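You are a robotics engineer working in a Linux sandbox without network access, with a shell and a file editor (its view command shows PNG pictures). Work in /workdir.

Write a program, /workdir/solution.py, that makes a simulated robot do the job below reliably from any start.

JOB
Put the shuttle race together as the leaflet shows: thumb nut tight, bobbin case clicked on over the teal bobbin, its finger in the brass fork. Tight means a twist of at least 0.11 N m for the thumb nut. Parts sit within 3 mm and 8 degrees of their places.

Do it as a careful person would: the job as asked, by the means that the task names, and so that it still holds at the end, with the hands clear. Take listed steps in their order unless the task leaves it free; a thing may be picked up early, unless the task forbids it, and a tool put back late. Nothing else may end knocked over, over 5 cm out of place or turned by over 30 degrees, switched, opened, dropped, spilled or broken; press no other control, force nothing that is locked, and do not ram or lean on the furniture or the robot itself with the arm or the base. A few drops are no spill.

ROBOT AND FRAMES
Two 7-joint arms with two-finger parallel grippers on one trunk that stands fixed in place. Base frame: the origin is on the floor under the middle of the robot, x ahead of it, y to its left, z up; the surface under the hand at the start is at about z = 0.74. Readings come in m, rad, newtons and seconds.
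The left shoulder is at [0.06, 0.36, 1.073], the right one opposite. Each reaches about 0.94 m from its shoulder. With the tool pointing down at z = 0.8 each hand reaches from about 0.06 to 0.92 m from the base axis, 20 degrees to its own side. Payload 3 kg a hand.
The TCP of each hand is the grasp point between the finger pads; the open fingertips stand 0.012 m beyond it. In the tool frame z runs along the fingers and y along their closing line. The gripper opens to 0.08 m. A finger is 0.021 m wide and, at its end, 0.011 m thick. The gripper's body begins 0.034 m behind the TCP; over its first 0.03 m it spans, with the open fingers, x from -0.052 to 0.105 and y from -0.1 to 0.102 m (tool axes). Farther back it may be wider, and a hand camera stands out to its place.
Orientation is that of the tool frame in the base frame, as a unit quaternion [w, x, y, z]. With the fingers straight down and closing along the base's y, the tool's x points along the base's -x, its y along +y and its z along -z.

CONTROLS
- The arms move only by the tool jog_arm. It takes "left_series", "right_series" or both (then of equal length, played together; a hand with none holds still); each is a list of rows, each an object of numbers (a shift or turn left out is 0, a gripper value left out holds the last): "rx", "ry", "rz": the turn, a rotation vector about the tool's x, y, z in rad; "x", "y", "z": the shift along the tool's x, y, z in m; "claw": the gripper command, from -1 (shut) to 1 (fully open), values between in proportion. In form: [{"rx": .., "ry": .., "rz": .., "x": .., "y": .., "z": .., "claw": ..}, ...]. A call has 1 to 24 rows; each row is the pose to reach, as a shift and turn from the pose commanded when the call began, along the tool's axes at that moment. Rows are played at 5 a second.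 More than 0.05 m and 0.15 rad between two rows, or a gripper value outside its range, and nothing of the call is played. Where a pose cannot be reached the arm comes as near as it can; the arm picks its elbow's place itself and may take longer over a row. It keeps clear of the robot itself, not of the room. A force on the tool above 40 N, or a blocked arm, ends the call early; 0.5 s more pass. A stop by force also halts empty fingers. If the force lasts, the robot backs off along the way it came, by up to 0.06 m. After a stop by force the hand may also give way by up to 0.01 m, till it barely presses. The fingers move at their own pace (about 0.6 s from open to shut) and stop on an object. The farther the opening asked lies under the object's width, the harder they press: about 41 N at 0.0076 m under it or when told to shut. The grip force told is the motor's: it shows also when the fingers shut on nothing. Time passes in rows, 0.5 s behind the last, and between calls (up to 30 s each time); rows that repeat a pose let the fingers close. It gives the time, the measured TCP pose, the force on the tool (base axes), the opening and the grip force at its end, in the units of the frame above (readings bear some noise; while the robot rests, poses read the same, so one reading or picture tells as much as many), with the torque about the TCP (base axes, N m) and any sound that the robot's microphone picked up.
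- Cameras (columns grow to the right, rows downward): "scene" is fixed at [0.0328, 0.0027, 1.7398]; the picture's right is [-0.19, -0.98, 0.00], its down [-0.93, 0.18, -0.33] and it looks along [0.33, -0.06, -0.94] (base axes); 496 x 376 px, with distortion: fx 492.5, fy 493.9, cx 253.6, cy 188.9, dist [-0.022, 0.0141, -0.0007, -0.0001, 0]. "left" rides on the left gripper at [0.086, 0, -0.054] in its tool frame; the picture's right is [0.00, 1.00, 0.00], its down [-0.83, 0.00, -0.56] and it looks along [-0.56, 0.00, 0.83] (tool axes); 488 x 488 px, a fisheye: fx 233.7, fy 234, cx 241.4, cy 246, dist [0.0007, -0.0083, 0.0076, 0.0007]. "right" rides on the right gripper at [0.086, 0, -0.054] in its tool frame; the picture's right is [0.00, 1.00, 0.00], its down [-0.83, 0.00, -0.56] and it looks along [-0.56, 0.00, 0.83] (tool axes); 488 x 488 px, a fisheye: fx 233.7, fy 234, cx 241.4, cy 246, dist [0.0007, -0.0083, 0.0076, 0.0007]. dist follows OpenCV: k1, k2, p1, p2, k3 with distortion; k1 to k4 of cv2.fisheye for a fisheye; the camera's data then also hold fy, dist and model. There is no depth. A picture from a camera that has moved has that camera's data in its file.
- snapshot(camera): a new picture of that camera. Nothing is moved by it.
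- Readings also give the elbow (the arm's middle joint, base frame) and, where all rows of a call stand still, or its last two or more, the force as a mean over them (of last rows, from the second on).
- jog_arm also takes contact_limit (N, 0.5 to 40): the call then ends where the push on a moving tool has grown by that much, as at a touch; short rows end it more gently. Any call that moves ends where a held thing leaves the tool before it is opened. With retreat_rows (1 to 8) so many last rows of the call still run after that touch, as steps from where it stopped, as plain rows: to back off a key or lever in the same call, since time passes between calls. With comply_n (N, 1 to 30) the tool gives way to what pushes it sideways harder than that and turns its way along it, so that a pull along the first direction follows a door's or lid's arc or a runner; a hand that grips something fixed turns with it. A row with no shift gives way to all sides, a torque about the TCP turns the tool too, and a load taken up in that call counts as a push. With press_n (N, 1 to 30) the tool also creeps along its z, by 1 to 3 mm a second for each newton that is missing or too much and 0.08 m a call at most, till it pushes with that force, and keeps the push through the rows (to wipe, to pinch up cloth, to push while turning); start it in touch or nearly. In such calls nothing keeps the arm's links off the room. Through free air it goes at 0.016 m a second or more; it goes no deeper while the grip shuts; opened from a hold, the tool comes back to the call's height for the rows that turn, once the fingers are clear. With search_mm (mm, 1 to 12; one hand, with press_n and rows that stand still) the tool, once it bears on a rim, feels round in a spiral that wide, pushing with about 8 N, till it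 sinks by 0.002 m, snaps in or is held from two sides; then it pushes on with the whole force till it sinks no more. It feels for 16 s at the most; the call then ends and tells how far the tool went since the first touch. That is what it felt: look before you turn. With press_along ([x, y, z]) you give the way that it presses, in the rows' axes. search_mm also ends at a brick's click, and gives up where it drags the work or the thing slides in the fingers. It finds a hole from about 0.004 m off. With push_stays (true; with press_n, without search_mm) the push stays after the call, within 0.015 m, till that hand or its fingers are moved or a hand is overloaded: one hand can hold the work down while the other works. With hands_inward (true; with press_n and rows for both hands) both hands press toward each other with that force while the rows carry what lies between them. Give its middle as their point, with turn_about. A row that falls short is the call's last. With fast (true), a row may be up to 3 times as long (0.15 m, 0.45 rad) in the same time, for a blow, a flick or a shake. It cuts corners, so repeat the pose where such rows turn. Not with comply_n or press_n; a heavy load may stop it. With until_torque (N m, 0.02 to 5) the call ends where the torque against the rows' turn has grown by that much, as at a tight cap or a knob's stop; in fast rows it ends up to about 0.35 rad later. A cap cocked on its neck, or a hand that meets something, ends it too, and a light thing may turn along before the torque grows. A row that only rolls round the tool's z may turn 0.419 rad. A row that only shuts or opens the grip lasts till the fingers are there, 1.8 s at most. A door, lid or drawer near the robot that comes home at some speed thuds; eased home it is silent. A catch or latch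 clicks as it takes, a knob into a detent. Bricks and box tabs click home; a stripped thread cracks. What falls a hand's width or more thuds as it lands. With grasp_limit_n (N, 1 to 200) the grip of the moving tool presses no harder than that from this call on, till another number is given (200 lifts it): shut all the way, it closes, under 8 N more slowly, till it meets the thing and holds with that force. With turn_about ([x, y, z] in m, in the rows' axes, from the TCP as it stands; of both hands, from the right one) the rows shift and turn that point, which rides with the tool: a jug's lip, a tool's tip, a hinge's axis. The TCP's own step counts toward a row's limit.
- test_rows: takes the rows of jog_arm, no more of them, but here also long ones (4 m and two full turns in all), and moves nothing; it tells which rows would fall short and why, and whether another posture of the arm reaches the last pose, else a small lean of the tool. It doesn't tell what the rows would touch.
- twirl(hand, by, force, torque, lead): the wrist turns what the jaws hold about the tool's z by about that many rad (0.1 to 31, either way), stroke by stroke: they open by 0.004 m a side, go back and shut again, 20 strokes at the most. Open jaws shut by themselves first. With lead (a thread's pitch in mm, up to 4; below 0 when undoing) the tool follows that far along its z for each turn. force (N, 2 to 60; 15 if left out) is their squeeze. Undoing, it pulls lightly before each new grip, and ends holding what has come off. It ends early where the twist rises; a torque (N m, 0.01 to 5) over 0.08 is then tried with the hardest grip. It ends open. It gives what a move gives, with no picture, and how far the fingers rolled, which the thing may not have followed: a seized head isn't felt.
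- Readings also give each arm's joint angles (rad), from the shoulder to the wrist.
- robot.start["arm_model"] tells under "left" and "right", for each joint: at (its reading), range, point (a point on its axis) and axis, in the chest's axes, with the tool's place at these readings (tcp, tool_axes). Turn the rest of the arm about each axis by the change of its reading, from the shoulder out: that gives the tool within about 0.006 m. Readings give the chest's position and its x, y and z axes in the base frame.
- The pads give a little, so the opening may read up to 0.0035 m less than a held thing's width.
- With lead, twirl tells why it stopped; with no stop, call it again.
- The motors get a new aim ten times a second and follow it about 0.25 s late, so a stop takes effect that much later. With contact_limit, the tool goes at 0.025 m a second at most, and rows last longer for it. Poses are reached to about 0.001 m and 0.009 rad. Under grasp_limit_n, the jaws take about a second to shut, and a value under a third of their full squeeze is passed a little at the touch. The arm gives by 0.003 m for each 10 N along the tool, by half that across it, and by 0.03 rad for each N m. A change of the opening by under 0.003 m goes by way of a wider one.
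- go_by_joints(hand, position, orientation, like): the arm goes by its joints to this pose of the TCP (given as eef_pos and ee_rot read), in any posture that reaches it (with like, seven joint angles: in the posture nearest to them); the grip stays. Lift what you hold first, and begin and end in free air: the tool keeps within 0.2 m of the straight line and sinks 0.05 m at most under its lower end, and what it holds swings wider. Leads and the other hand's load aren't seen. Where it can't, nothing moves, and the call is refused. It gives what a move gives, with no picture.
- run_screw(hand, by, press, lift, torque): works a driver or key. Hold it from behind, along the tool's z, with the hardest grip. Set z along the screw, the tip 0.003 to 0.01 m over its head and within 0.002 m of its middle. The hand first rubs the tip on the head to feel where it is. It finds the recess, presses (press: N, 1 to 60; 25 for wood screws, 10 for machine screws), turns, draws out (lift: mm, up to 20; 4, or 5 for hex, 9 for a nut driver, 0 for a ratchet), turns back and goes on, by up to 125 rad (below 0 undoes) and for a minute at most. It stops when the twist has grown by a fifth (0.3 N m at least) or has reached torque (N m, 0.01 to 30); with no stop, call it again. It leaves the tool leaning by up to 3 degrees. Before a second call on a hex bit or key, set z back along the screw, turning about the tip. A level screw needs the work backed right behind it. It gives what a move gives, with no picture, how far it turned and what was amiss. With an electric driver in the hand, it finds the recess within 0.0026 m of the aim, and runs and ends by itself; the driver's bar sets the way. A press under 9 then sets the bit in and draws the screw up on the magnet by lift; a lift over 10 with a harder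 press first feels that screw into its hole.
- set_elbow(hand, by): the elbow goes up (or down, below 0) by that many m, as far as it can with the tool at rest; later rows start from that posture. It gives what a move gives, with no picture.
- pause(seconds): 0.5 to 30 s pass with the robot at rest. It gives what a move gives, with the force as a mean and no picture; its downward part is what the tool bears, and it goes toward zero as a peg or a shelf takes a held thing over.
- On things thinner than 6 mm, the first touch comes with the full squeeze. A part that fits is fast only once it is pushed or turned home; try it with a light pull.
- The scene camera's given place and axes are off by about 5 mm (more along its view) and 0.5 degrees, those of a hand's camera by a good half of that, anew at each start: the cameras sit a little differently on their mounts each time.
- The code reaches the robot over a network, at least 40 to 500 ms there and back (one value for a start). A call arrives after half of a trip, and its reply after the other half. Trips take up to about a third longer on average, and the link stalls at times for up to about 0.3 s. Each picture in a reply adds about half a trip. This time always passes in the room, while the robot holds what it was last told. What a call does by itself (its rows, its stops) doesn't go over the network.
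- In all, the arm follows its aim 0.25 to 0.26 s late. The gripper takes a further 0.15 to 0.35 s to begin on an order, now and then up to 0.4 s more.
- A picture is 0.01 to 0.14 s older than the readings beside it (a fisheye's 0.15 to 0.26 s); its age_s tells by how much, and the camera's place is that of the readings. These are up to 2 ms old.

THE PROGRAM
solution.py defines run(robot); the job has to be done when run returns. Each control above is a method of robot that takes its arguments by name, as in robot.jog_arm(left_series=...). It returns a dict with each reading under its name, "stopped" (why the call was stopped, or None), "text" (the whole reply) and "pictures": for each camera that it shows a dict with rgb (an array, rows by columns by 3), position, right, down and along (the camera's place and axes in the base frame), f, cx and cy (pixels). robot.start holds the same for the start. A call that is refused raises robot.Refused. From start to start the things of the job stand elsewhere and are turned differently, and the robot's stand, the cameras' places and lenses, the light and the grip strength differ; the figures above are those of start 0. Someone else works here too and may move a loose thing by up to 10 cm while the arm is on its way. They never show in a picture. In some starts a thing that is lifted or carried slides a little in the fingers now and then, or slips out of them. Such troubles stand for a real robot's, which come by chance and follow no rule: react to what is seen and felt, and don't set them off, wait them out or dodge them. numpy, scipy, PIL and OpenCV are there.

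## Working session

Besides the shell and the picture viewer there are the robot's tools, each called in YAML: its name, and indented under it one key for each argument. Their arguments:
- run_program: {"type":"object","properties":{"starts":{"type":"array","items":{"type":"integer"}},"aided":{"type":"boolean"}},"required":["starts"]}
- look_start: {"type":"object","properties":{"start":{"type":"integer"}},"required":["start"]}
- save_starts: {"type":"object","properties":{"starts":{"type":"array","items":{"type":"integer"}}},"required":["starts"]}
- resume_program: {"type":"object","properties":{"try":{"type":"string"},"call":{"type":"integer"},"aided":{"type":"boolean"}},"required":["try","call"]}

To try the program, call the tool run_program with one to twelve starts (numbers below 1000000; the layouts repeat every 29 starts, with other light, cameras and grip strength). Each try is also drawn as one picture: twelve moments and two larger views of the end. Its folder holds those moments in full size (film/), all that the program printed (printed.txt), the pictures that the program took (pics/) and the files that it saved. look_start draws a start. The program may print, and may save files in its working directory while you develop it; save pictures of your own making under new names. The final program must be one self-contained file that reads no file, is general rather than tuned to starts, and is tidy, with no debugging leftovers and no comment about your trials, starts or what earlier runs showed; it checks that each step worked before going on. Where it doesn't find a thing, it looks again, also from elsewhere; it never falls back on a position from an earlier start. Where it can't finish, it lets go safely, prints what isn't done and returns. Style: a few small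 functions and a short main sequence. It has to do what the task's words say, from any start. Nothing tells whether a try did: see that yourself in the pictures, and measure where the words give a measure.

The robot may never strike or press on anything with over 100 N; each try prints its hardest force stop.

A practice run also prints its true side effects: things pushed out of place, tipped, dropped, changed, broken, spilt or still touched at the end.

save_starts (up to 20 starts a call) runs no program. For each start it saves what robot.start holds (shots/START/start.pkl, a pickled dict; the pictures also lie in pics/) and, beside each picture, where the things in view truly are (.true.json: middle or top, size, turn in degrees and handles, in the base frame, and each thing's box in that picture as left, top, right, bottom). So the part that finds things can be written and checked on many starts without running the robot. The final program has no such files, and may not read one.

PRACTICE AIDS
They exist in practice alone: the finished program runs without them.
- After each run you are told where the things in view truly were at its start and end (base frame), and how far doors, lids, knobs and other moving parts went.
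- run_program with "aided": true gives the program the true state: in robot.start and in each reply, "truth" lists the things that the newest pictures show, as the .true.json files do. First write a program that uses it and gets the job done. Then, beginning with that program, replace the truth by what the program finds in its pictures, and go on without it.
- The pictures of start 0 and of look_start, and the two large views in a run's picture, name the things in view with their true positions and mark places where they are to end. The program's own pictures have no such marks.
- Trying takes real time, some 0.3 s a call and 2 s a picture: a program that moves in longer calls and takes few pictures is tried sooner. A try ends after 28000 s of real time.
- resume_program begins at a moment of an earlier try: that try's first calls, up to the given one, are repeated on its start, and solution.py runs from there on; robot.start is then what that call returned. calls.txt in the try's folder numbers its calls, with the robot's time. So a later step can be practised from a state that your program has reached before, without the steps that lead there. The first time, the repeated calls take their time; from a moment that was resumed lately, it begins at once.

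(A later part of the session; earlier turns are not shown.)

View /workdir/runs/030_start100/film.png

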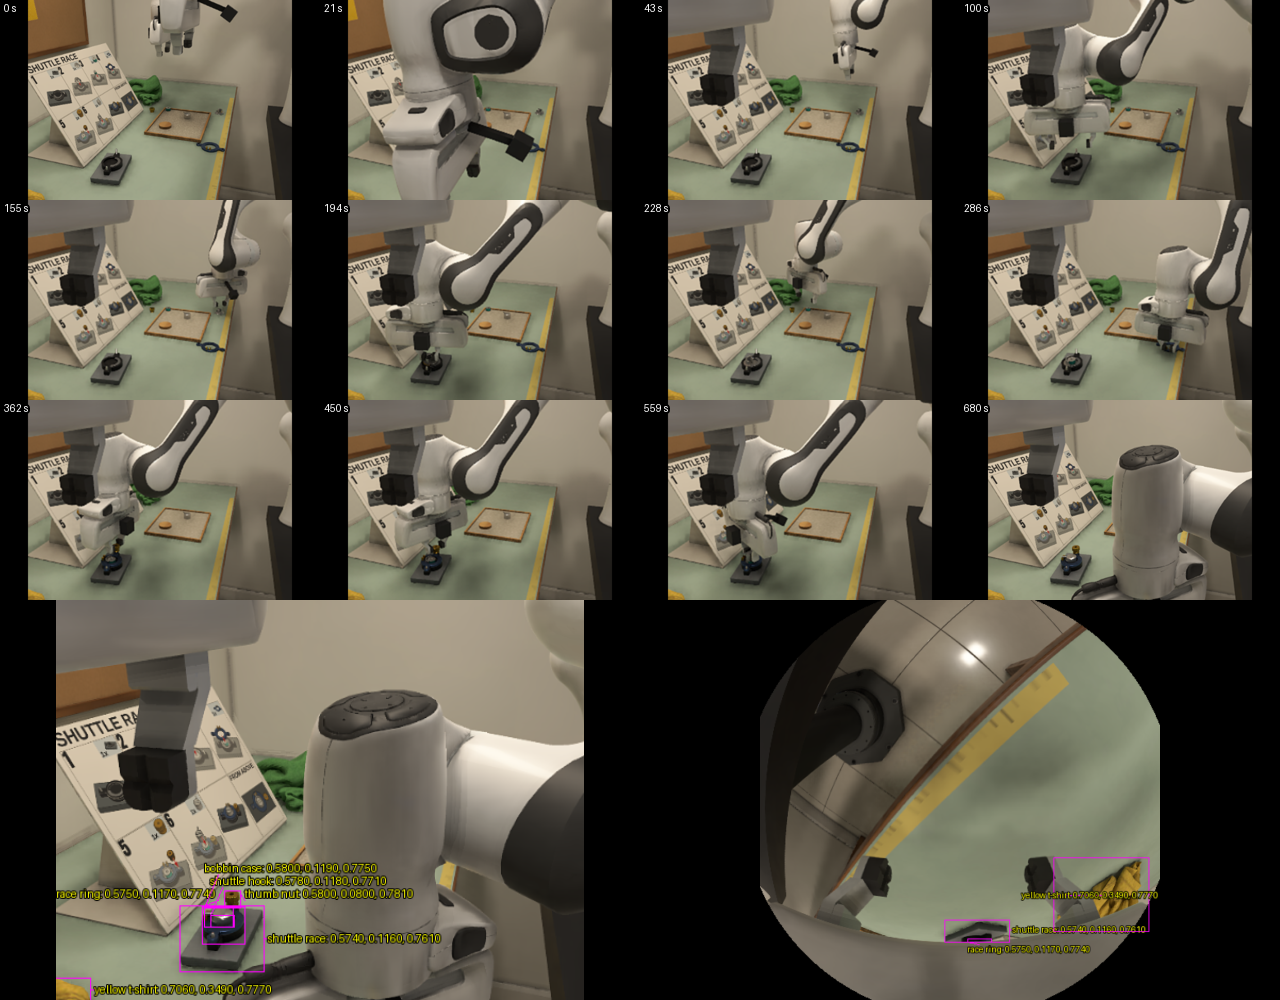

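```bash
cd /workdir && wc -l dev/c?_*.py && cat dev/c4_hand.py dev/c5_look.py
```

```text
  190 dev/c1_shapes.py
  111 dev/c2_vision.py
  156 dev/c3_search.py
  131 dev/c4_hand.py
  131 dev/c5_look.py
  390 dev/c6_steps.py
 1109 total


# ---------------------------------------------------------------- hands

class Trouble(Exception):
    """A step did not work."""


TIP = 12                             # the fingertips stand this far beyond the TCP
CAMERA = np.array([86.0, 0, -54])    # in the tool frame
BODY = np.array([(x, y, z) for x, z in ((-52, -80), (-52, -44), (-30, -34), (0, -34), (35, -34))
                 for y in np.linspace(-102, 102, 13)]
                + [(x, y, z) for x, z in ((60, -34), (85, -44), (106, -56)) for y in (-25, 0, 25)])


def hull(opening):
    """Points on the underside of the hand, in the tool frame."""
    tips = [(x, side * (opening / 2 + y), z) for x in (-10, -5, 0, 5, 10) for side in (-1, 1)
            for y, z in ((0, TIP), (4, TIP), (8, TIP), (12, TIP), (18, -6))]
    return np.vstack([BODY, tips])


def fingers(opening):
    return tuple(box(-9, 9, y, y + 14.5, -34, TIP) for y in (opening / 2, -opening / 2 - 14.5))


class Hand:
    """An arm, the pose it was last told (aim), the pose it has (at), and the part it holds at pose hold."""

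    def __init__(self, robot, side):
        self.robot, self.side = robot, side
        self.shoulder = np.array([60, 360 if side == 'left' else -360])
        self.mount, self.part, self.hold, self.heard = np.eye(4), None, None, ''
        self.read(robot.start)
        self.aim = self.at

    def read(self, reply):
        w, x, y, z = reply[self.side + '_ee_rot']
        self.at = pose(*1000 * np.array(reply[self.side + '_eef_pos']),
                       *Rotation.from_quat([x, y, z, w]).as_rotvec(degrees=True))
        self.width = 1000 * reply[self.side + '_gripper_width']
        self.stopped = reply.get('stopped')
        self.heard += str(reply.get('heard', ''))
        CLOCK[:] = reply.get('time_s', 0), reply  # DEV
        if reply.get('heard'): log('  heard', reply['heard'])  # DEV

    def rest(self):
        """Waits till the arm stands still."""
        for _ in range(5):
            before = self.at
            self.read(self.robot.pause(seconds=0.5))
            if norm((self.at - before)[:3, 3]) < 0.3:
                break

    def look(self):
        self.rest()
        drift = numbers(inv(self.aim) @ self.at)
        self.aim = self.aim @ pose(*drift * (1 if norm(drift) > 1.3 else 0.3))
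        view = View(self.robot.snapshot(camera=self.side)['pictures'][self.side], self)
        keep(view, aim=self.aim)  # DEV
        return view

    def bodies(self):
        """What the hand itself hides from its camera."""
        return [(fingers(self.width), self.at)] + ([(SHAPES[self.part], self.at @ self.hold)] if self.part else [])

    def jog(self, goals, opening=None, **options):
        """One call through these poses. Tells whether it got to the last."""
        rows = []
        for goal in goals:
            step = numbers(inv(self.aim) @ goal)
            rows.append(dict(zip(('x', 'y', 'z', 'rx', 'ry', 'rz'), [*step[:3] / 1000, *np.radians(step[3:])])))
            if opening is not None:
                rows[-1]['claw'] = min(opening, 80) / 40 - 1
        try:
            self.read(self.robot.jog_arm(**{self.side + '_series': rows}, **options))
        except self.robot.Refused as refusal:
            raise Trouble(refusal)
        if not self.stopped and norm((goals[-1] - self.at)[:3, 3]) > 10:
            self.rest()
        arrived = not self.stopped and norm((goals[-1] - self.at)[:3, 3]) < 10
        if self.stopped and 'on the row' in self.stopped:
            way = (goals[-1] - self.aim)[:3, 3]
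            self.aim = pose(*way * (way @ (self.at - goals[-1])[:3, 3]) / max(way @ way, 1e-6)) @ goals[-1]
        else:
            self.aim = goals[-1] if arrived else self.at
        if not arrived and 'on the row' not in str(self.stopped) and 'torque grew' not in str(self.stopped): log('  jog', str(self.stopped)[:110], numbers(inv(goals[-1]) @ self.at), options)  # DEV
        return arrived

    def follow(self, path, opening=None, **options):
        return all(self.jog(path[first:first + 24], opening, **options) for first in range(0, len(path), 24))

    def move(self, goal, opening=None, step=30, **options):
        """Straight to a pose nearby."""
        change = numbers(inv(self.aim) @ goal)
        count = int(max(norm(change[:3]) / step, norm(change[3:]) / 7)) + 1
        return self.follow([self.aim @ pose(*change * (i + 1) / count) for i in range(count)], opening, **options)

    def grip(self, opening, **options):
        self.jog([self.aim] * 3, opening, **options)

    def roll(self, T):
        """How far the wrist is turned at this pose from the middle of its range."""
        x, y = T[:2, 3] - self.shoulder
        return wrap(np.degrees(np.arctan2(-T[0, 1], T[1, 1]) - np.arctan2(y, x)))

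    def strain(self, T):
        """The cost of a pose near the ends of the arm's reach or of the wrist's range."""
        far, roll = norm(apply(T, np.array([0, 0, -250]))[:2] - self.shoulder), abs(self.roll(T))
        return (max(far - 740, 0) ** 2 / 200 + max(270 - far, 0) ** 2 / 200 + max(roll - 130, 0) ** 2 / 20 + roll / 200)

    def travel(self, goal, bench, opening=None):
        """Up, across above everything on the way, and down. The wrist turns the way that stays in its range."""
        start, shift = self.aim, (goal - self.aim)[:3, 3]
        bearings = [np.degrees(np.arctan2(*(T[:2, 3] - self.shoulder)[::-1])) for T in (start, goal)]
        turn = self.roll(goal) - self.roll(start) + bearings[1] - bearings[0]
        tilt = numbers(inv(pose(rz=turn) @ start) @ goal)[3:]
        path = []
        for part in np.linspace(0, 1, int(max(norm(shift[:2]) / 36, (abs(turn) + norm(tilt)) / 8)) + 2):
            path.append(pose(rz=turn * part) @ start @ pose(0, 0, 0, *tilt * part))
            out = start[:2, 3] + shift[:2] * part - self.shoulder
            path[-1][:3, 3] = *self.shoulder + out * max(1, 280 / norm(out)), start[2, 3]
        body = np.vstack([hull(self.width), hull(opening or self.width)]
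                         + ([apply(self.hold, creases(SHAPES[self.part])[::8, :3])] if self.part else []))
        points = np.vstack([apply(T, body) for T in path])
        rise = max(0, shift[2], (bench.read(bench.wide, points) - points[:, 2]).max() + 10)
        path = [pose(z=rise) @ T for T in path]
        up, down = ([T + (near - T) * part for part in np.linspace(0, 1, int(norm((near - T)[:3, 3]) / 35) + 2)[:-1]]
                    for T, near in ((start, path[0]), (goal, path[-1])))
        if not self.follow(up[1:] + path + down[::-1], opening):
            raise Trouble(self.stopped or 'the hand did not get where it was sent')


# ---------------------------------------------------------------- looking

FLAT = (4, 4, 0.005, 0.005, 0.005, 9)  # how far a thing that stands on level ground may be from where it seems to be
ASKEW = (4, 4, 5, 8, 8, 9)
SURVEY = [(520, 340, 1080, 0), (520, 110, 1080, 0), (320, 110, 970, 10), (320, 340, 970, 10)]


def survey(left, right, bench):
    """Eight pictures of the whole table. The left hand is parked afterwards."""
    views = []
    poses = {hand: [pose(x, y * side, z, ry=tilt) @ DOWN @ pose(*-CAMERA) for x, y, z, tilt in SURVEY]
             for hand, side in ((left, 1), (right, -1))}
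    right.travel(poses[right][0], bench, 80)
    for hand in left, right:
        for T in poses[hand]:
            hand.travel(T, bench, 80)
            views.append(hand.look())
        learn_table_tint(views[-4:])
        if hand is left:
            left.travel(pose(370, 540, 1100) @ DOWN, bench)
    return views


def look_at(hand, bench, spot, ahead=65, height=125, rolls=range(-150, 151, 10)):
    """A picture with the spot at this x of the tool and so far under the camera, or as near to that as there is room."""
    bearing = np.degrees(np.arctan2(*(spot[:2, 3] - hand.shoulder)[::-1]))

    def cost(T):
        turn = abs(hand.roll(T) - hand.roll(hand.aim))
        return hand.strain(T) + bench.overlap(apply(pose(z=-10) @ T, hull(80))) + turn / 100 + T[2, 3] / 10

    goal = min((pose(*spot[:2, 3], bench.floor + height + higher, rz=bearing + roll) @ DOWN @ pose(-ahead, 0, -CAMERA[2])
                for roll in rolls for higher in (0, 25, 50, 90)), key=cost)
    hand.travel(goal, bench, None if hand.part else 80)
    return hand.look()


def follow_up(view, bench):
    """Corrects the poses of tray and race from a close picture. Tells whether the race was seen at its place."""
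    seen = set()
    for name, reach in ('tray', 190), ('race', 130):
        if norm(bench.poses[name][:2, 3] - view.eye[:2]) < reach:
            T, support = fit([view], bench.shapes[name], bench.poses[name], FLAT, view.hand.bodies())
            log('   follow', name, support, numbers(inv(bench.poses[name]) @ T)[[0, 1, 5]], err(name, T))  # DEV
            if support > 0.25:
                bench.poses[name] = T
                seen.add(name)
    if 'race' in seen:
        view.ignore(bench.shapes['race'], bench.poses['race'], view.hand.bodies())
    bench.redraw()
    return 'race' in seen


def race_in(view, bench):
    """The race as a picture from above shows it, at whatever height it seems to be."""
    found = sightings(view, bench, 'race')
    if not found:
        return None, 0
    starts = [found[0][1] @ pose(z=z, rz=turn) for z in (-6, 0, 6) for turn in (0, 180)]
    return best_fit([view], bench.shapes['race'], starts, (4, 4, 4, 0.5, 0.5, 9))


def calibrate(hand, bench, spot):
    """Finds the race, and how the camera sits on the hand, from pictures on three sides. Tells whether they agree."""
    hand.mount, views, seen = np.eye(4), [], []
    for roll in -110, 0, 110:
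        views.append(look_at(hand, bench, spot, 75, 135, range(roll - 30, roll + 31, 10)))
        spot, support = race_in(views[-1], bench)
        log('race', support, err('race', spot))  # DEV
        if support < 0.3:
            return False
        seen.append(spot[:3, 3] - [0, 0, TABLE])
        bench.poses['race'] = spot
        bench.redraw()
    x, y, *shift = np.linalg.lstsq(np.vstack([np.c_[np.eye(3, 2), -view.given[:3, :3]] for view in views]),
                                   np.concatenate(seen), rcond=None)[0]
    hand.mount = pose(*shift)
    views.append(look_at(hand, bench, spot, 0, 135))
    race, _ = best_fit(views, SHAPES['race'], [pose(x, y, TABLE, rz=heading(spot) + turn) for turn in (0, 180)], FLAT)
    for _ in range(2):
        race, support = fit(views, SHAPES['race'], race, FLAT, reaches=(4, 3, 3, 2, 2, 1.5, 1.5), with_mount=True)
    log('mount', np.array(shift), numbers(hand.mount), support, err('race', race))  # DEV
    bench.poses['race'] = race
    return support > 0.35 and norm(shift) < 15


def touch_race(hand, bench):
    """Feels the height of the race's rim with the shut fingers, and corrects the camera's height by it."""
    rim = bench.poses['race'] @ pose(0, -20, 28 + TIP, rz=heading(inv(bench.poses['race']) @ hand.aim @ DOWN)) @ DOWN
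    hand.travel(pose(z=28) @ rim, bench, 0)
    view = hand.look()
    if not follow_up(view, bench) or not hand.move(pose(z=6) @ rim, step=5, contact_limit=3):
        return False
    touched = not hand.move(pose(z=-5) @ rim, step=1, contact_limit=3)
    hand.rest()
    higher = hand.at[2, 3] - rim[2, 3]
    hand.move(pose(z=28) @ rim)
    log('touch', touched, higher)  # DEV
    if touched:
        hand.mount = inv(view.given) @ pose(z=higher) @ view.given @ hand.mount
        bench.floor += higher
        for name in bench.poses:
            bench.poses[name] = pose(z=higher) @ bench.poses[name]
    return touched


def find_tray(views, bench):
    starts = [T @ pose(rz=turn) for _, T in spots_seen(views, bench, 'tray')[:4] for turn in (0, 180)]
    if not starts:
        raise Trouble('the tray is not to be seen')
    bench.poses['tray'], support = best_fit(views, SHAPES['tray'], starts, (9, 9, *FLAT[2:]))
    log('tray', support, err('tray', bench.poses['tray']))  # DEV


def get_bearings(left, right, bench):
    """Maps the table, finds the race and the parts, and calibrates the right hand's camera."""
    for _ in range(3):
        views = survey(left, right, bench)
        find_tray(views, bench)
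        bench.map_tall_things(views)
        for _, spot in spots_seen(views, bench, 'race')[:1] * 2:
            if calibrate(right, bench, bench.poses.get('race', spot)) and touch_race(right, bench):
                find_tray(views[4:], bench)
                bench.map_tall_things(views)
                bench.take_stock(views, spot)
                log('stock', *[(k, err(k, bench.poses[k])[:2]) for k in SEATS if k in bench.poses])  # DEV
                return
        bench.poses.pop('race', None)
    raise Trouble('the race is not to be seen')
```

```bash
cd /workdir && cat dev/c6_steps.py
```

```text
# The ways in which a part can lie other than upright: how far it is tipped, and how it is turned about its axis.
TIPPED = {'bobbin': [(90, 0)], 'nut': [(93, 0), (180, 0)], 'ring': [], 'hook': [(187, 0), (110, 180)],
          'case': [(90, 0), (90, 115), (90, -115), (180, 0)]}


def poses_near(views, bench, name, T):
    """Fits a part to the pictures as it was sighted, upside down, and as it would rest there."""
    shape, others = SHAPES[name], [(bench.shapes['race'], bench.poses['race'])]
    starts = [T] + [T @ pose(rz=180)] * (name == 'ring')
    if lean(T) < 30 and name != 'bobbin':
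        starts += [start @ lying(name, 180, 180, centred=False) for start in starts]
    results = [fit(views, shape, start, FLAT, others) for start in starts if lean(start) < 30]
    for start in starts:
        rest = bench.resting(name, start)
        if lean(start) > 30 or norm(numbers(inv(start) @ rest)) > 2.5:
            results += [(found, support - 0.03) for found, support in (fit(views, shape, rest, ASKEW, others),)]
    return results


def inspect(hand, bench, name, spot):
    """The pose of a part near this spot, from a picture from above and one from aside; None if it is not there."""
    views = [look_at(hand, bench, spot)]
    follow_up(views[0], bench)
    if not sightings(views[0], bench, name, near=spot):
        return None
    views.append(look_at(hand, bench, spot, 10, 120))
    follow_up(views[1], bench)
    results = [(None, 0)]
    for rests in [np.eye(4)], [lying(name, *way) for way in TIPPED[name]]:
        for _, T in sightings(views[0], bench, name, rests, spot)[:1 + 2 * len(rests)]:
            results += poses_near(views, bench, name, T)
        T, support = max(results, key=lambda result: result[1])
        log('inspect', name, [(round(s, 2), round(lean(R))) for R, s in sorted(results[1:], key=lambda r: -r[1])[:5]], err(name, T))  # DEV
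        if support > 0.45:
            break
    if support < 0.35:
        return None
    if name in ROUND or lean(T) > 30:
        return T
    return best_fit(views, SHAPES[name], [T @ pose(rz=turn) for turn in (-7, 0, 7)], ASKEW if lean(T) > 1 else FLAT)[0]


def likely_spots(left, hand, bench, name, last):
    """Where to look for a part: where it was last seen, round about there, where else it seemed to be, anywhere."""
    tried = []
    if last is not None:
        yield last
        view = look_at(hand, bench, last, 0, 260)
        follow_up(view, bench)
        tried = [last] + [T for _, T in spots_seen([view], bench, name, [last])[:2]]
        yield from tried[1:]
    yield from (T for _, T in bench.spots[name] if all(apart(T, other) > 18 for other in tried))
    for _ in range(2):
        yield from (T for _, T in spots_seen(survey(left, hand, bench), bench, name)[:5])


def locate(left, hand, bench, name):
    last = bench.poses.pop(name, None)
    for spot in likely_spots(left, hand, bench, name, last):
        T = inspect(hand, bench, name, spot)
        if T is not None:
            for mistaken in [other for other in SEATS if other in bench.poses and apart(bench.poses[other], T) < 14]:
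                bench.poses[mistaken] = T if last is None else last
            bench.redraw()
            bench.poses[name] = T
            log('located', name, err(name, T))  # DEV
            return T
    raise Trouble(f'the {name} is not to be seen')


def watch_race(hand, bench):
    """A picture from where the hand is, if the race is still under it. Else finds the race again and gives None."""
    view = hand.look()
    if follow_up(view, bench):
        return view
    for height in 220, 320:
        race, support = race_in(look_at(hand, bench, bench.poses['race'], 30, height), bench)
        if support > 0.2:
            race, support = race_in(look_at(hand, bench, race, 75, 140), bench)
            log('race anew', support, err('race', race))  # DEV
            if support > 0.3:
                bench.poses['race'] = pose(*race[:2, 3], bench.floor, rz=heading(race))
                bench.redraw()
                return None
    raise Trouble('the race is not to be seen')


# ---------------------------------------------------------------- picking and placing

def grips(name):
    """The grips on an upright part: TCP pose in the part's frame, width, cost, and whether it fits at the seat."""
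    def grip(turn, x, y, tips, width, cost, fits=True):
        return [(pose(rz=turn) @ pose(x, y, tips + TIP, rz=flip) @ DOWN, width, cost, fits) for flip in (0, 180)]

    if name == 'hook':
        ways = [grip(turn, x, 6.1, tips, 17.4, abs(turn) / 20 + abs(x) + tips - 6.5)
                for turn in range(-35, 36, 7) for x in (0, -4, 4) for tips in (6.5, 10)]
        ways += [grip(90 + turn, 4.5, 0, 6.5, 28.2, 6 + abs(turn) / 10) for turn in (-10, 0, 10)]
    elif name == 'ring':
        ways = [grip(90, x, 0, 5.2, 13.8, abs(x - 24.8)) for x in (24.8, 21)]
        ways += [grip(turn, 0, 0, 1.2, 53.8, 4 + abs(turn) / 20) for turn in range(-45, 46, 15)]
    elif name == 'case':
        ways = [grip(90 + turn, x, 0, tips, 24.6, abs(x) + tips - 8, abs(turn) == 40)
                for turn in range(-40, 41, 10) for x in (0, -4, 4) for tips in (8, 11.5)]
    else:
        width, depths = {'bobbin': (20.2, (3, 6.5)), 'nut': (19.4, (3.5, 6.5, 11.5))}[name]
        ways = [grip(turn, x, 0, tips, width, abs(x) + tips - depths[0])
                for turn in range(0, 180, 10) for x in (0, -4, 4, -7, 7) for tips in depths]
    return [way for pair in ways for way in pair]


def seat_cost(hand, bench, T, wide=False):
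    return hand.strain(T) + bench.overlap(apply(T, BODY), wide)


def choose_grip(hand, bench, name, T):
    """The best grip, its width, and whether the part can go to its seat in it."""
    ways, seat = grips(name), bench.poses['race'] @ SEATS[name]
    here = np.array([cost + hand.strain(T @ G) + bench.overlap(apply(T @ G, hull(width + 8))) for G, width, cost, _ in ways])
    there = np.array([0 if name in ROUND else seat_cost(hand, bench, seat @ G) if fits else np.inf for G, _, _, fits in ways])
    there -= there.min()
    best = (here + np.minimum(there, 20)).argmin()
    log('grip', name, numbers(ways[best][0] @ DOWN)[[0, 1, 2, 5]], ways[best][1], 'cost', here[best], there[best], 'roll', hand.roll(T @ ways[best][0]))  # DEV
    return *ways[best][:2], there[best] < 20


def pick(hand, bench, name, T, G, width):
    """Grips a part gently, so that it is not flung if it slips, and lifts it a little."""
    hand.travel(T @ G @ pose(z=-24), bench, width + 8)
    view = hand.look()
    follow_up(view, bench)
    seen, support = fit([view], SHAPES[name], T, (2, 2, 0.3, 0.5, 0.5, 3), hand.bodies())
    log('hover', name, support, numbers(inv(T) @ seen))  # DEV
    if support < 0.2:
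        raise Trouble(f'the {name} is no longer there')
    hand.move(T @ G, step=2, contact_limit=4)
    short = -apply(inv(T @ G), hand.at[:3, 3])[2]
    if short > 3:
        bench.bump(apply(hand.at, hull(width + 8)[len(BODY):]))
        raise Trouble(f'a finger met something beside the {name}')
    hand.grip(width - 4.2)
    hand.rest()
    hand.part, hand.hold, hand.span = name, inv(hand.at) @ T, width
    hand.hold[1, 3] = inv(G)[1, 3]
    del bench.poses[name]
    bench.redraw()
    hand.skew = np.clip(hand.hold - seen_in_hand(hand.look(), hand), -1.3, 1.3)[:3, 3] * [1, 0, 1]
    log('gripped', name, 'short', short, 'width', hand.width, width, CLOCK[1]['right_gripper_force'])  # DEV
    if abs(hand.width - width + 0.7) > 1.6 or not hand.move(pose(z=10) @ hand.aim, step=3, contact_limit=5):
        release(hand, bench)
        raise Trouble(f'the {name} did not come up')


def holding(hand):
    return hand.part and hand.width > hand.span - 2.6


def release(hand, bench):
    """Opens the fingers, draws them back, and notes where the part should now be."""
    name, T = hand.part, hand.at @ hand.hold
    hand.grip(hand.span + 6)
    hand.part, bench.poses[name] = None, T
    hand.move(hand.aim @ pose(z=-26), step=9)
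    bench.redraw()


def free_spot(hand, bench):
    """A bare place on the table near the hand, well away from everything."""
    grid = level_grid((520, -50), (220, 350), 10).reshape(-1, 3)
    cells = bench.cells(grid)
    room = np.minimum(bench.room, ndimage.distance_transform_edt(bench.wide == 0) + 20)[cells]
    clear = ndimage.distance_transform_edt(bench.tall == 0)[cells]
    far = norm(grid[:, :2] - hand.shoulder, axis=1)
    cost = (norm(grid - hand.at[:3, 3], axis=1) / 10 + 2 * np.maximum(75 - room, 0) + np.maximum(120 - clear, 0)
            + np.maximum(abs(far - 490) - 170, 0))
    return pose(*grid[cost.argmin(), :2], bench.floor)


def set_down(hand, bench, goal=None):
    """Lowers the held part onto a free spot, the tool turned as in the goal (else so that the part is level)."""
    spot, tool = free_spot(hand, bench), inv(hand.hold) if goal is None else goal
    points = apply(tool @ hand.hold, creases(SHAPES[hand.part])[:, :3])
    tool = pose(*-points.mean(0)[:2], -min(*points[:, 2], *apply(tool, hull(hand.span))[:, 2] - 1.5)) @ tool
    goal = min((spot @ pose(rz=turn) @ tool for turn in range(0, 360, 10)),
               key=lambda T: seat_cost(hand, bench, T, wide=True) + abs(hand.roll(T)) / 30)
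    hand.travel(pose(z=14) @ goal, bench)
    hand.move(pose(z=-1) @ goal, step=1.5, contact_limit=3)
    release(hand, bench)


def purchase(points, tool):
    """Where the pads would close on these points: the tool's pose, the width, and a cost if they would bear badly."""
    x, y, z = apply(inv(tool), points).T
    between, on_pad = y[(abs(x) < 12) & (z < TIP + 1.5)], (abs(x) < 8.5) & (abs(z - 2) < 8.5)
    sides = [np.c_[x, z][on_pad & (abs(y - end) < 0.9)] for end in (between.min(initial=99), between.max(initial=-99))]
    if min(map(len, sides)) == 0:
        return tool, 0, np.inf
    cost = 80 / min(map(len, sides)) ** 0.5 + norm(sides[0].mean(0) - sides[1].mean(0))
    return tool @ pose(y=(between.min() + between.max()) / 2), np.ptp(between) + 0.7, cost


def upturns(hand, bench, name, T):
    """Ways to grip a tipped part and tilt the tool so that it comes up: cost, grip, width and the tool's last tilt."""
    points, tilts = apply(T, lattice(SHAPES[name], 0.7)), (-28, -14, 0, 18, 36, 52)
    fallen, ground = np.degrees(np.arctan2(T[1, 2], T[0, 2])), points[:, 2].min()
    for turn, first, x, lift in product(range(0, 360, 180 if lean(T) < 160 else 30), tilts, range(-12, 13, 3), (1.5, 4, 8)):
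        tool = pose(*points.mean(0)[:2], rz=fallen + turn) @ pose(x) @ DOWN @ pose(ry=first)
        tool, width, cost = purchase(points, pose(z=ground + lift - apply(tool, hull(0))[:, 2].min()) @ tool)
        last = min((DOWN @ pose(ry=tilt) for tilt in tilts), key=lambda last: lean(last @ inv(tool) @ T))
        drop = apply(last @ inv(tool), points[::7])[:, 2].min() - apply(last, hull(0))[:, 2].min()
        cost += lean(last @ inv(tool) @ T) / 4 + max(drop, 0) + seat_cost(hand, bench, tool, wide=True)
        yield cost + bench.overlap(apply(tool, hull(width + 8))), inv(T) @ tool, width, last


def turn_up(hand, bench, name, T):
    """Turns a tipped part as far towards upright as the wrist can, and sets it down."""
    cost, G, width, last = min(upturns(hand, bench, name, T), key=lambda way: way[0])
    log('turn up', name, cost, numbers(G), width, lean(last @ inv(G)), 'tilts', lean(T @ G @ DOWN), lean(last @ DOWN))  # DEV
    pick(hand, bench, name, T, G, width)
    set_down(hand, bench, last)


def seen_in_hand(view, hand):
    """The held part's pose in the hand as a picture shows it, where it may have slid down or swung."""
    T = hand.at @ hand.hold  # DEV
    swings = (0, -10, 10) if hand.part == 'ring' else (0,)
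    starts = [hand.at @ pose(z=slid, ry=swing) @ hand.hold for slid in (0, 3.5) for swing in swings]
    seen, support = best_fit([view], SHAPES[hand.part], starts, (0.8, 0.8, 3, 3, 3, 3), hand.bodies()[:1])
    log('in hand', hand.part, support, hand.at[:3, :3].T @ (seen - T)[:3, 3], numbers(inv(T) @ seen)[3:], hand.width, err(hand.part, seen))  # DEV
    return inv(hand.at) @ seen if support > 0.25 else hand.hold


# Heights in the race: where a part begins to meet it, where the part comes to bear, where the fingertips do.
DEPTHS = {'hook': (29, 22, 28), 'bobbin': (40, 23.6, 37), 'ring': (43, 28, 28), 'nut': (43, 38.5, 32.5),
          'case': (40, 23.6, 40.5)}
NUDGES = [(0, 0), (0, 0)] + [(0.9 * np.cos(a), 0.9 * np.sin(a)) for a in np.radians([0, 120, 240, 60, 180, 300])]


def insert(hand, bench):
    """Lowers the held part into the race till it or the fingers bear there. Where it meets an edge it tries again."""
    name = hand.part
    meets, bears, fingertips = DEPTHS[name]
    turns = [pose(rz=turn) for turn in range(0, 360, 10 if name in ROUND else 360)]

    def tool(height, x=0, y=0):
        return bench.poses['race'] @ pose(x, y, height - SEATS[name][2, 3]) @ SEATS[name] @ turn @ inv(hand.hold)

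    for nudge in NUDGES:
        turn = min(turns, key=lambda turn: seat_cost(hand, bench, bench.poses['race'] @ SEATS[name] @ turn @ inv(hand.hold))
                   + abs(heading(inv(hand.aim @ hand.hold) @ bench.poses['race'] @ turn)) / 100)
        hand.travel(tool(max(meets + 10, 51)), bench)
        view = watch_race(hand, bench)
        if view is None:
            continue
        if not holding(hand):
            raise Trouble(f'the {name} slipped out')
        hand.hold = pose(*hand.skew) @ seen_in_hand(view, hand)
        hand.move(tool(meets + 3, *nudge), step=5, contact_limit=3)
        hand.move(tool(bears - 2, *nudge), step=1, contact_limit=3)
        hand.rest()
        at = inv(bench.poses['race']) @ hand.at
        above = min((at @ hand.hold)[2, 3] - bears, at[2, 3] - TIP - fingertips)
        log('insert', name, np.array(nudge), 'above', above, 'base', numbers(at @ hand.hold), 'tips', at[2, 3] - TIP, tell(name))  # DEV
        if not holding(hand):
            raise Trouble(f'the {name} slipped out')
        if above < 1.3:
            return release(hand, bench)
    raise Trouble(f'the {name} does not go in')


def check_seat(hand, bench, name):
    """Looks whether a part sits at its seat."""
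    view = watch_race(hand, bench) or look_at(hand, bench, bench.poses['race'], 0, 130)
    seat, others = bench.poses['race'] @ SEATS[name], [(bench.shapes['race'], bench.poses['race'])] + hand.bodies()
    T, support = best_fit([view], SHAPES[name], [pose(z=z) @ seat for z in (0, 3, 7)], (0.6, 0.6, 2, 3, 3, 6), others)
    off = numbers(inv(seat) @ T)
    log('check', name, support, off, tell(name))  # DEV
    if support < 0.25 or abs(off[2]) > 2.3 or lean(T) > 5 or (name not in ROUND and abs(off[5]) > 6):
        raise Trouble(f'the {name} does not sit right')


# ---------------------------------------------------------------- fastening

def tighten(hand, bench):
    """Turns the nut on in strokes till it stops three strokes in a row with more than the twist asked for."""
    nut = bench.poses['race'] @ SEATS['nut']
    bearing = np.degrees(np.arctan2(*(nut[:2, 3] - hand.shoulder)[::-1]))

    def tool(roll, turned):
        return pose(*nut[:2, 3], nut[2, 3] + max(12.5 - 0.8 * turned / 360, 7) + TIP, rz=bearing + roll) @ DOWN

    rolls = np.arange(130, -131, -10)
    costs = np.array([bench.overlap(apply(tool(roll, 1800), BODY)) for roll in rolls])
    labels, _ = ndimage.label(costs <= np.sort(costs)[5])
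    rolls = rolls[labels == np.bincount(labels[labels > 0]).argmax()][:25]
    hand.travel(pose(z=15) @ tool(rolls[0], 0), bench, 27)
    turned, stops = 0, 0
    while turned < 3600:
        hand.move(tool(rolls[0], turned), step=5, contact_limit=8)
        hand.grip(0, grasp_limit_n=23)
        hand.jog([tool(roll, turned + rolls[0] - roll) for roll in rolls[2::2]], until_torque=0.14)
        stroke, stopped = rolls[0] - hand.roll(hand.at), 'torque' in (hand.stopped or '')
        log('stroke', stroke, stopped, hand.width, CLOCK[1]['right_gripper_force'], CLOCK[1]['right_torque'], numbers(inv(nut) @ hand.at)[:3])  # DEV
        turned, stops = turned + max(stroke, 20), (stops + 1) * stopped
        hand.grip(27, grasp_limit_n=200)
        if stops == 3:
            hand.move(pose(z=26) @ hand.aim)
            return
        hand.follow([tool(roll, turned) for roll in np.arange(hand.roll(hand.aim), rolls[0], 20)[1:]])
    raise Trouble('the nut does not get tight')


def click_on(hand, bench):
    """Presses the case down with the shut fingers till it snaps on."""
    check_seat(hand, bench, 'case')
    top = bench.poses['race'] @ SEATS['case'] @ pose(z=18 + TIP, rz=heading(inv(bench.poses['race']) @ hand.aim @ DOWN)) @ DOWN
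    hand.move(pose(z=14) @ top, 0)
    hand.grip(0)
    hand.move(pose(z=5) @ top, step=3, contact_limit=4)
    for force in 8, 18:
        hand.move(pose(z=-7) @ top, step=0.7, contact_limit=force)
        log('press', force, hand.at[2, 3] - top[2, 3], hand.heard, tell('case'))  # DEV
        if 'snap' in hand.heard:
            break
    hand.move(pose(z=26) @ top)
    if 'snap' not in hand.heard:
        raise Trouble('the case does not click on')


# ---------------------------------------------------------------- the job

def let_go(hand, bench):
    """After trouble: puts down what the hand still holds, and gets the fingers clear."""
    if holding(hand):
        set_down(hand, bench)
    elif hand.part:
        release(hand, bench)
    else:
        hand.move(hand.aim @ pose(z=-24))


def fit_part(left, hand, bench, name):
    """Finds a part, brings it to its seat and makes it fast. After any trouble it begins again with a fresh look."""
    for _ in range(10):
        T = locate(left, hand, bench, name)
        try:
            if lean(T) > 30:
                turn_up(hand, bench, name, T)
                continue
            G, width, fits = choose_grip(hand, bench, name, T)
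            pick(hand, bench, name, T, G, width)
            if not fits:
                set_down(hand, bench)
                continue
            hand.heard = ''
            insert(hand, bench)
            if name == 'nut':
                tighten(hand, bench)
            elif name == 'case':
                click_on(hand, bench)
            else:
                check_seat(hand, bench, name)
            del bench.poses[name]
            bench.shapes['race'] += seated(name)
            bench.redraw()
            return
        except Trouble as trouble:
            print(f'Trying again: {trouble}.')
            let_go(hand, bench)
    raise Trouble(f'the {name} would not go on')


def run(robot):
    robot = Spy(robot)  # DEV
    left, right, bench = Hand(robot, 'left'), Hand(robot, 'right'), Bench()
    to_do = list(SEATS)
    try:
        get_bearings(left, right, bench)
        while to_do:
            fit_part(left, right, bench, to_do[0])
            to_do.pop(0)
        print('The shuttle race is together.')
    except Trouble as trouble:
        print(f'Gave up: {trouble}. Not fitted: {", ".join(to_do)}.')
    with suppress(Trouble):
        let_go(right, bench)
        right.travel(pose(z=120) @ right.aim, bench)
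    report()  # DEV
```

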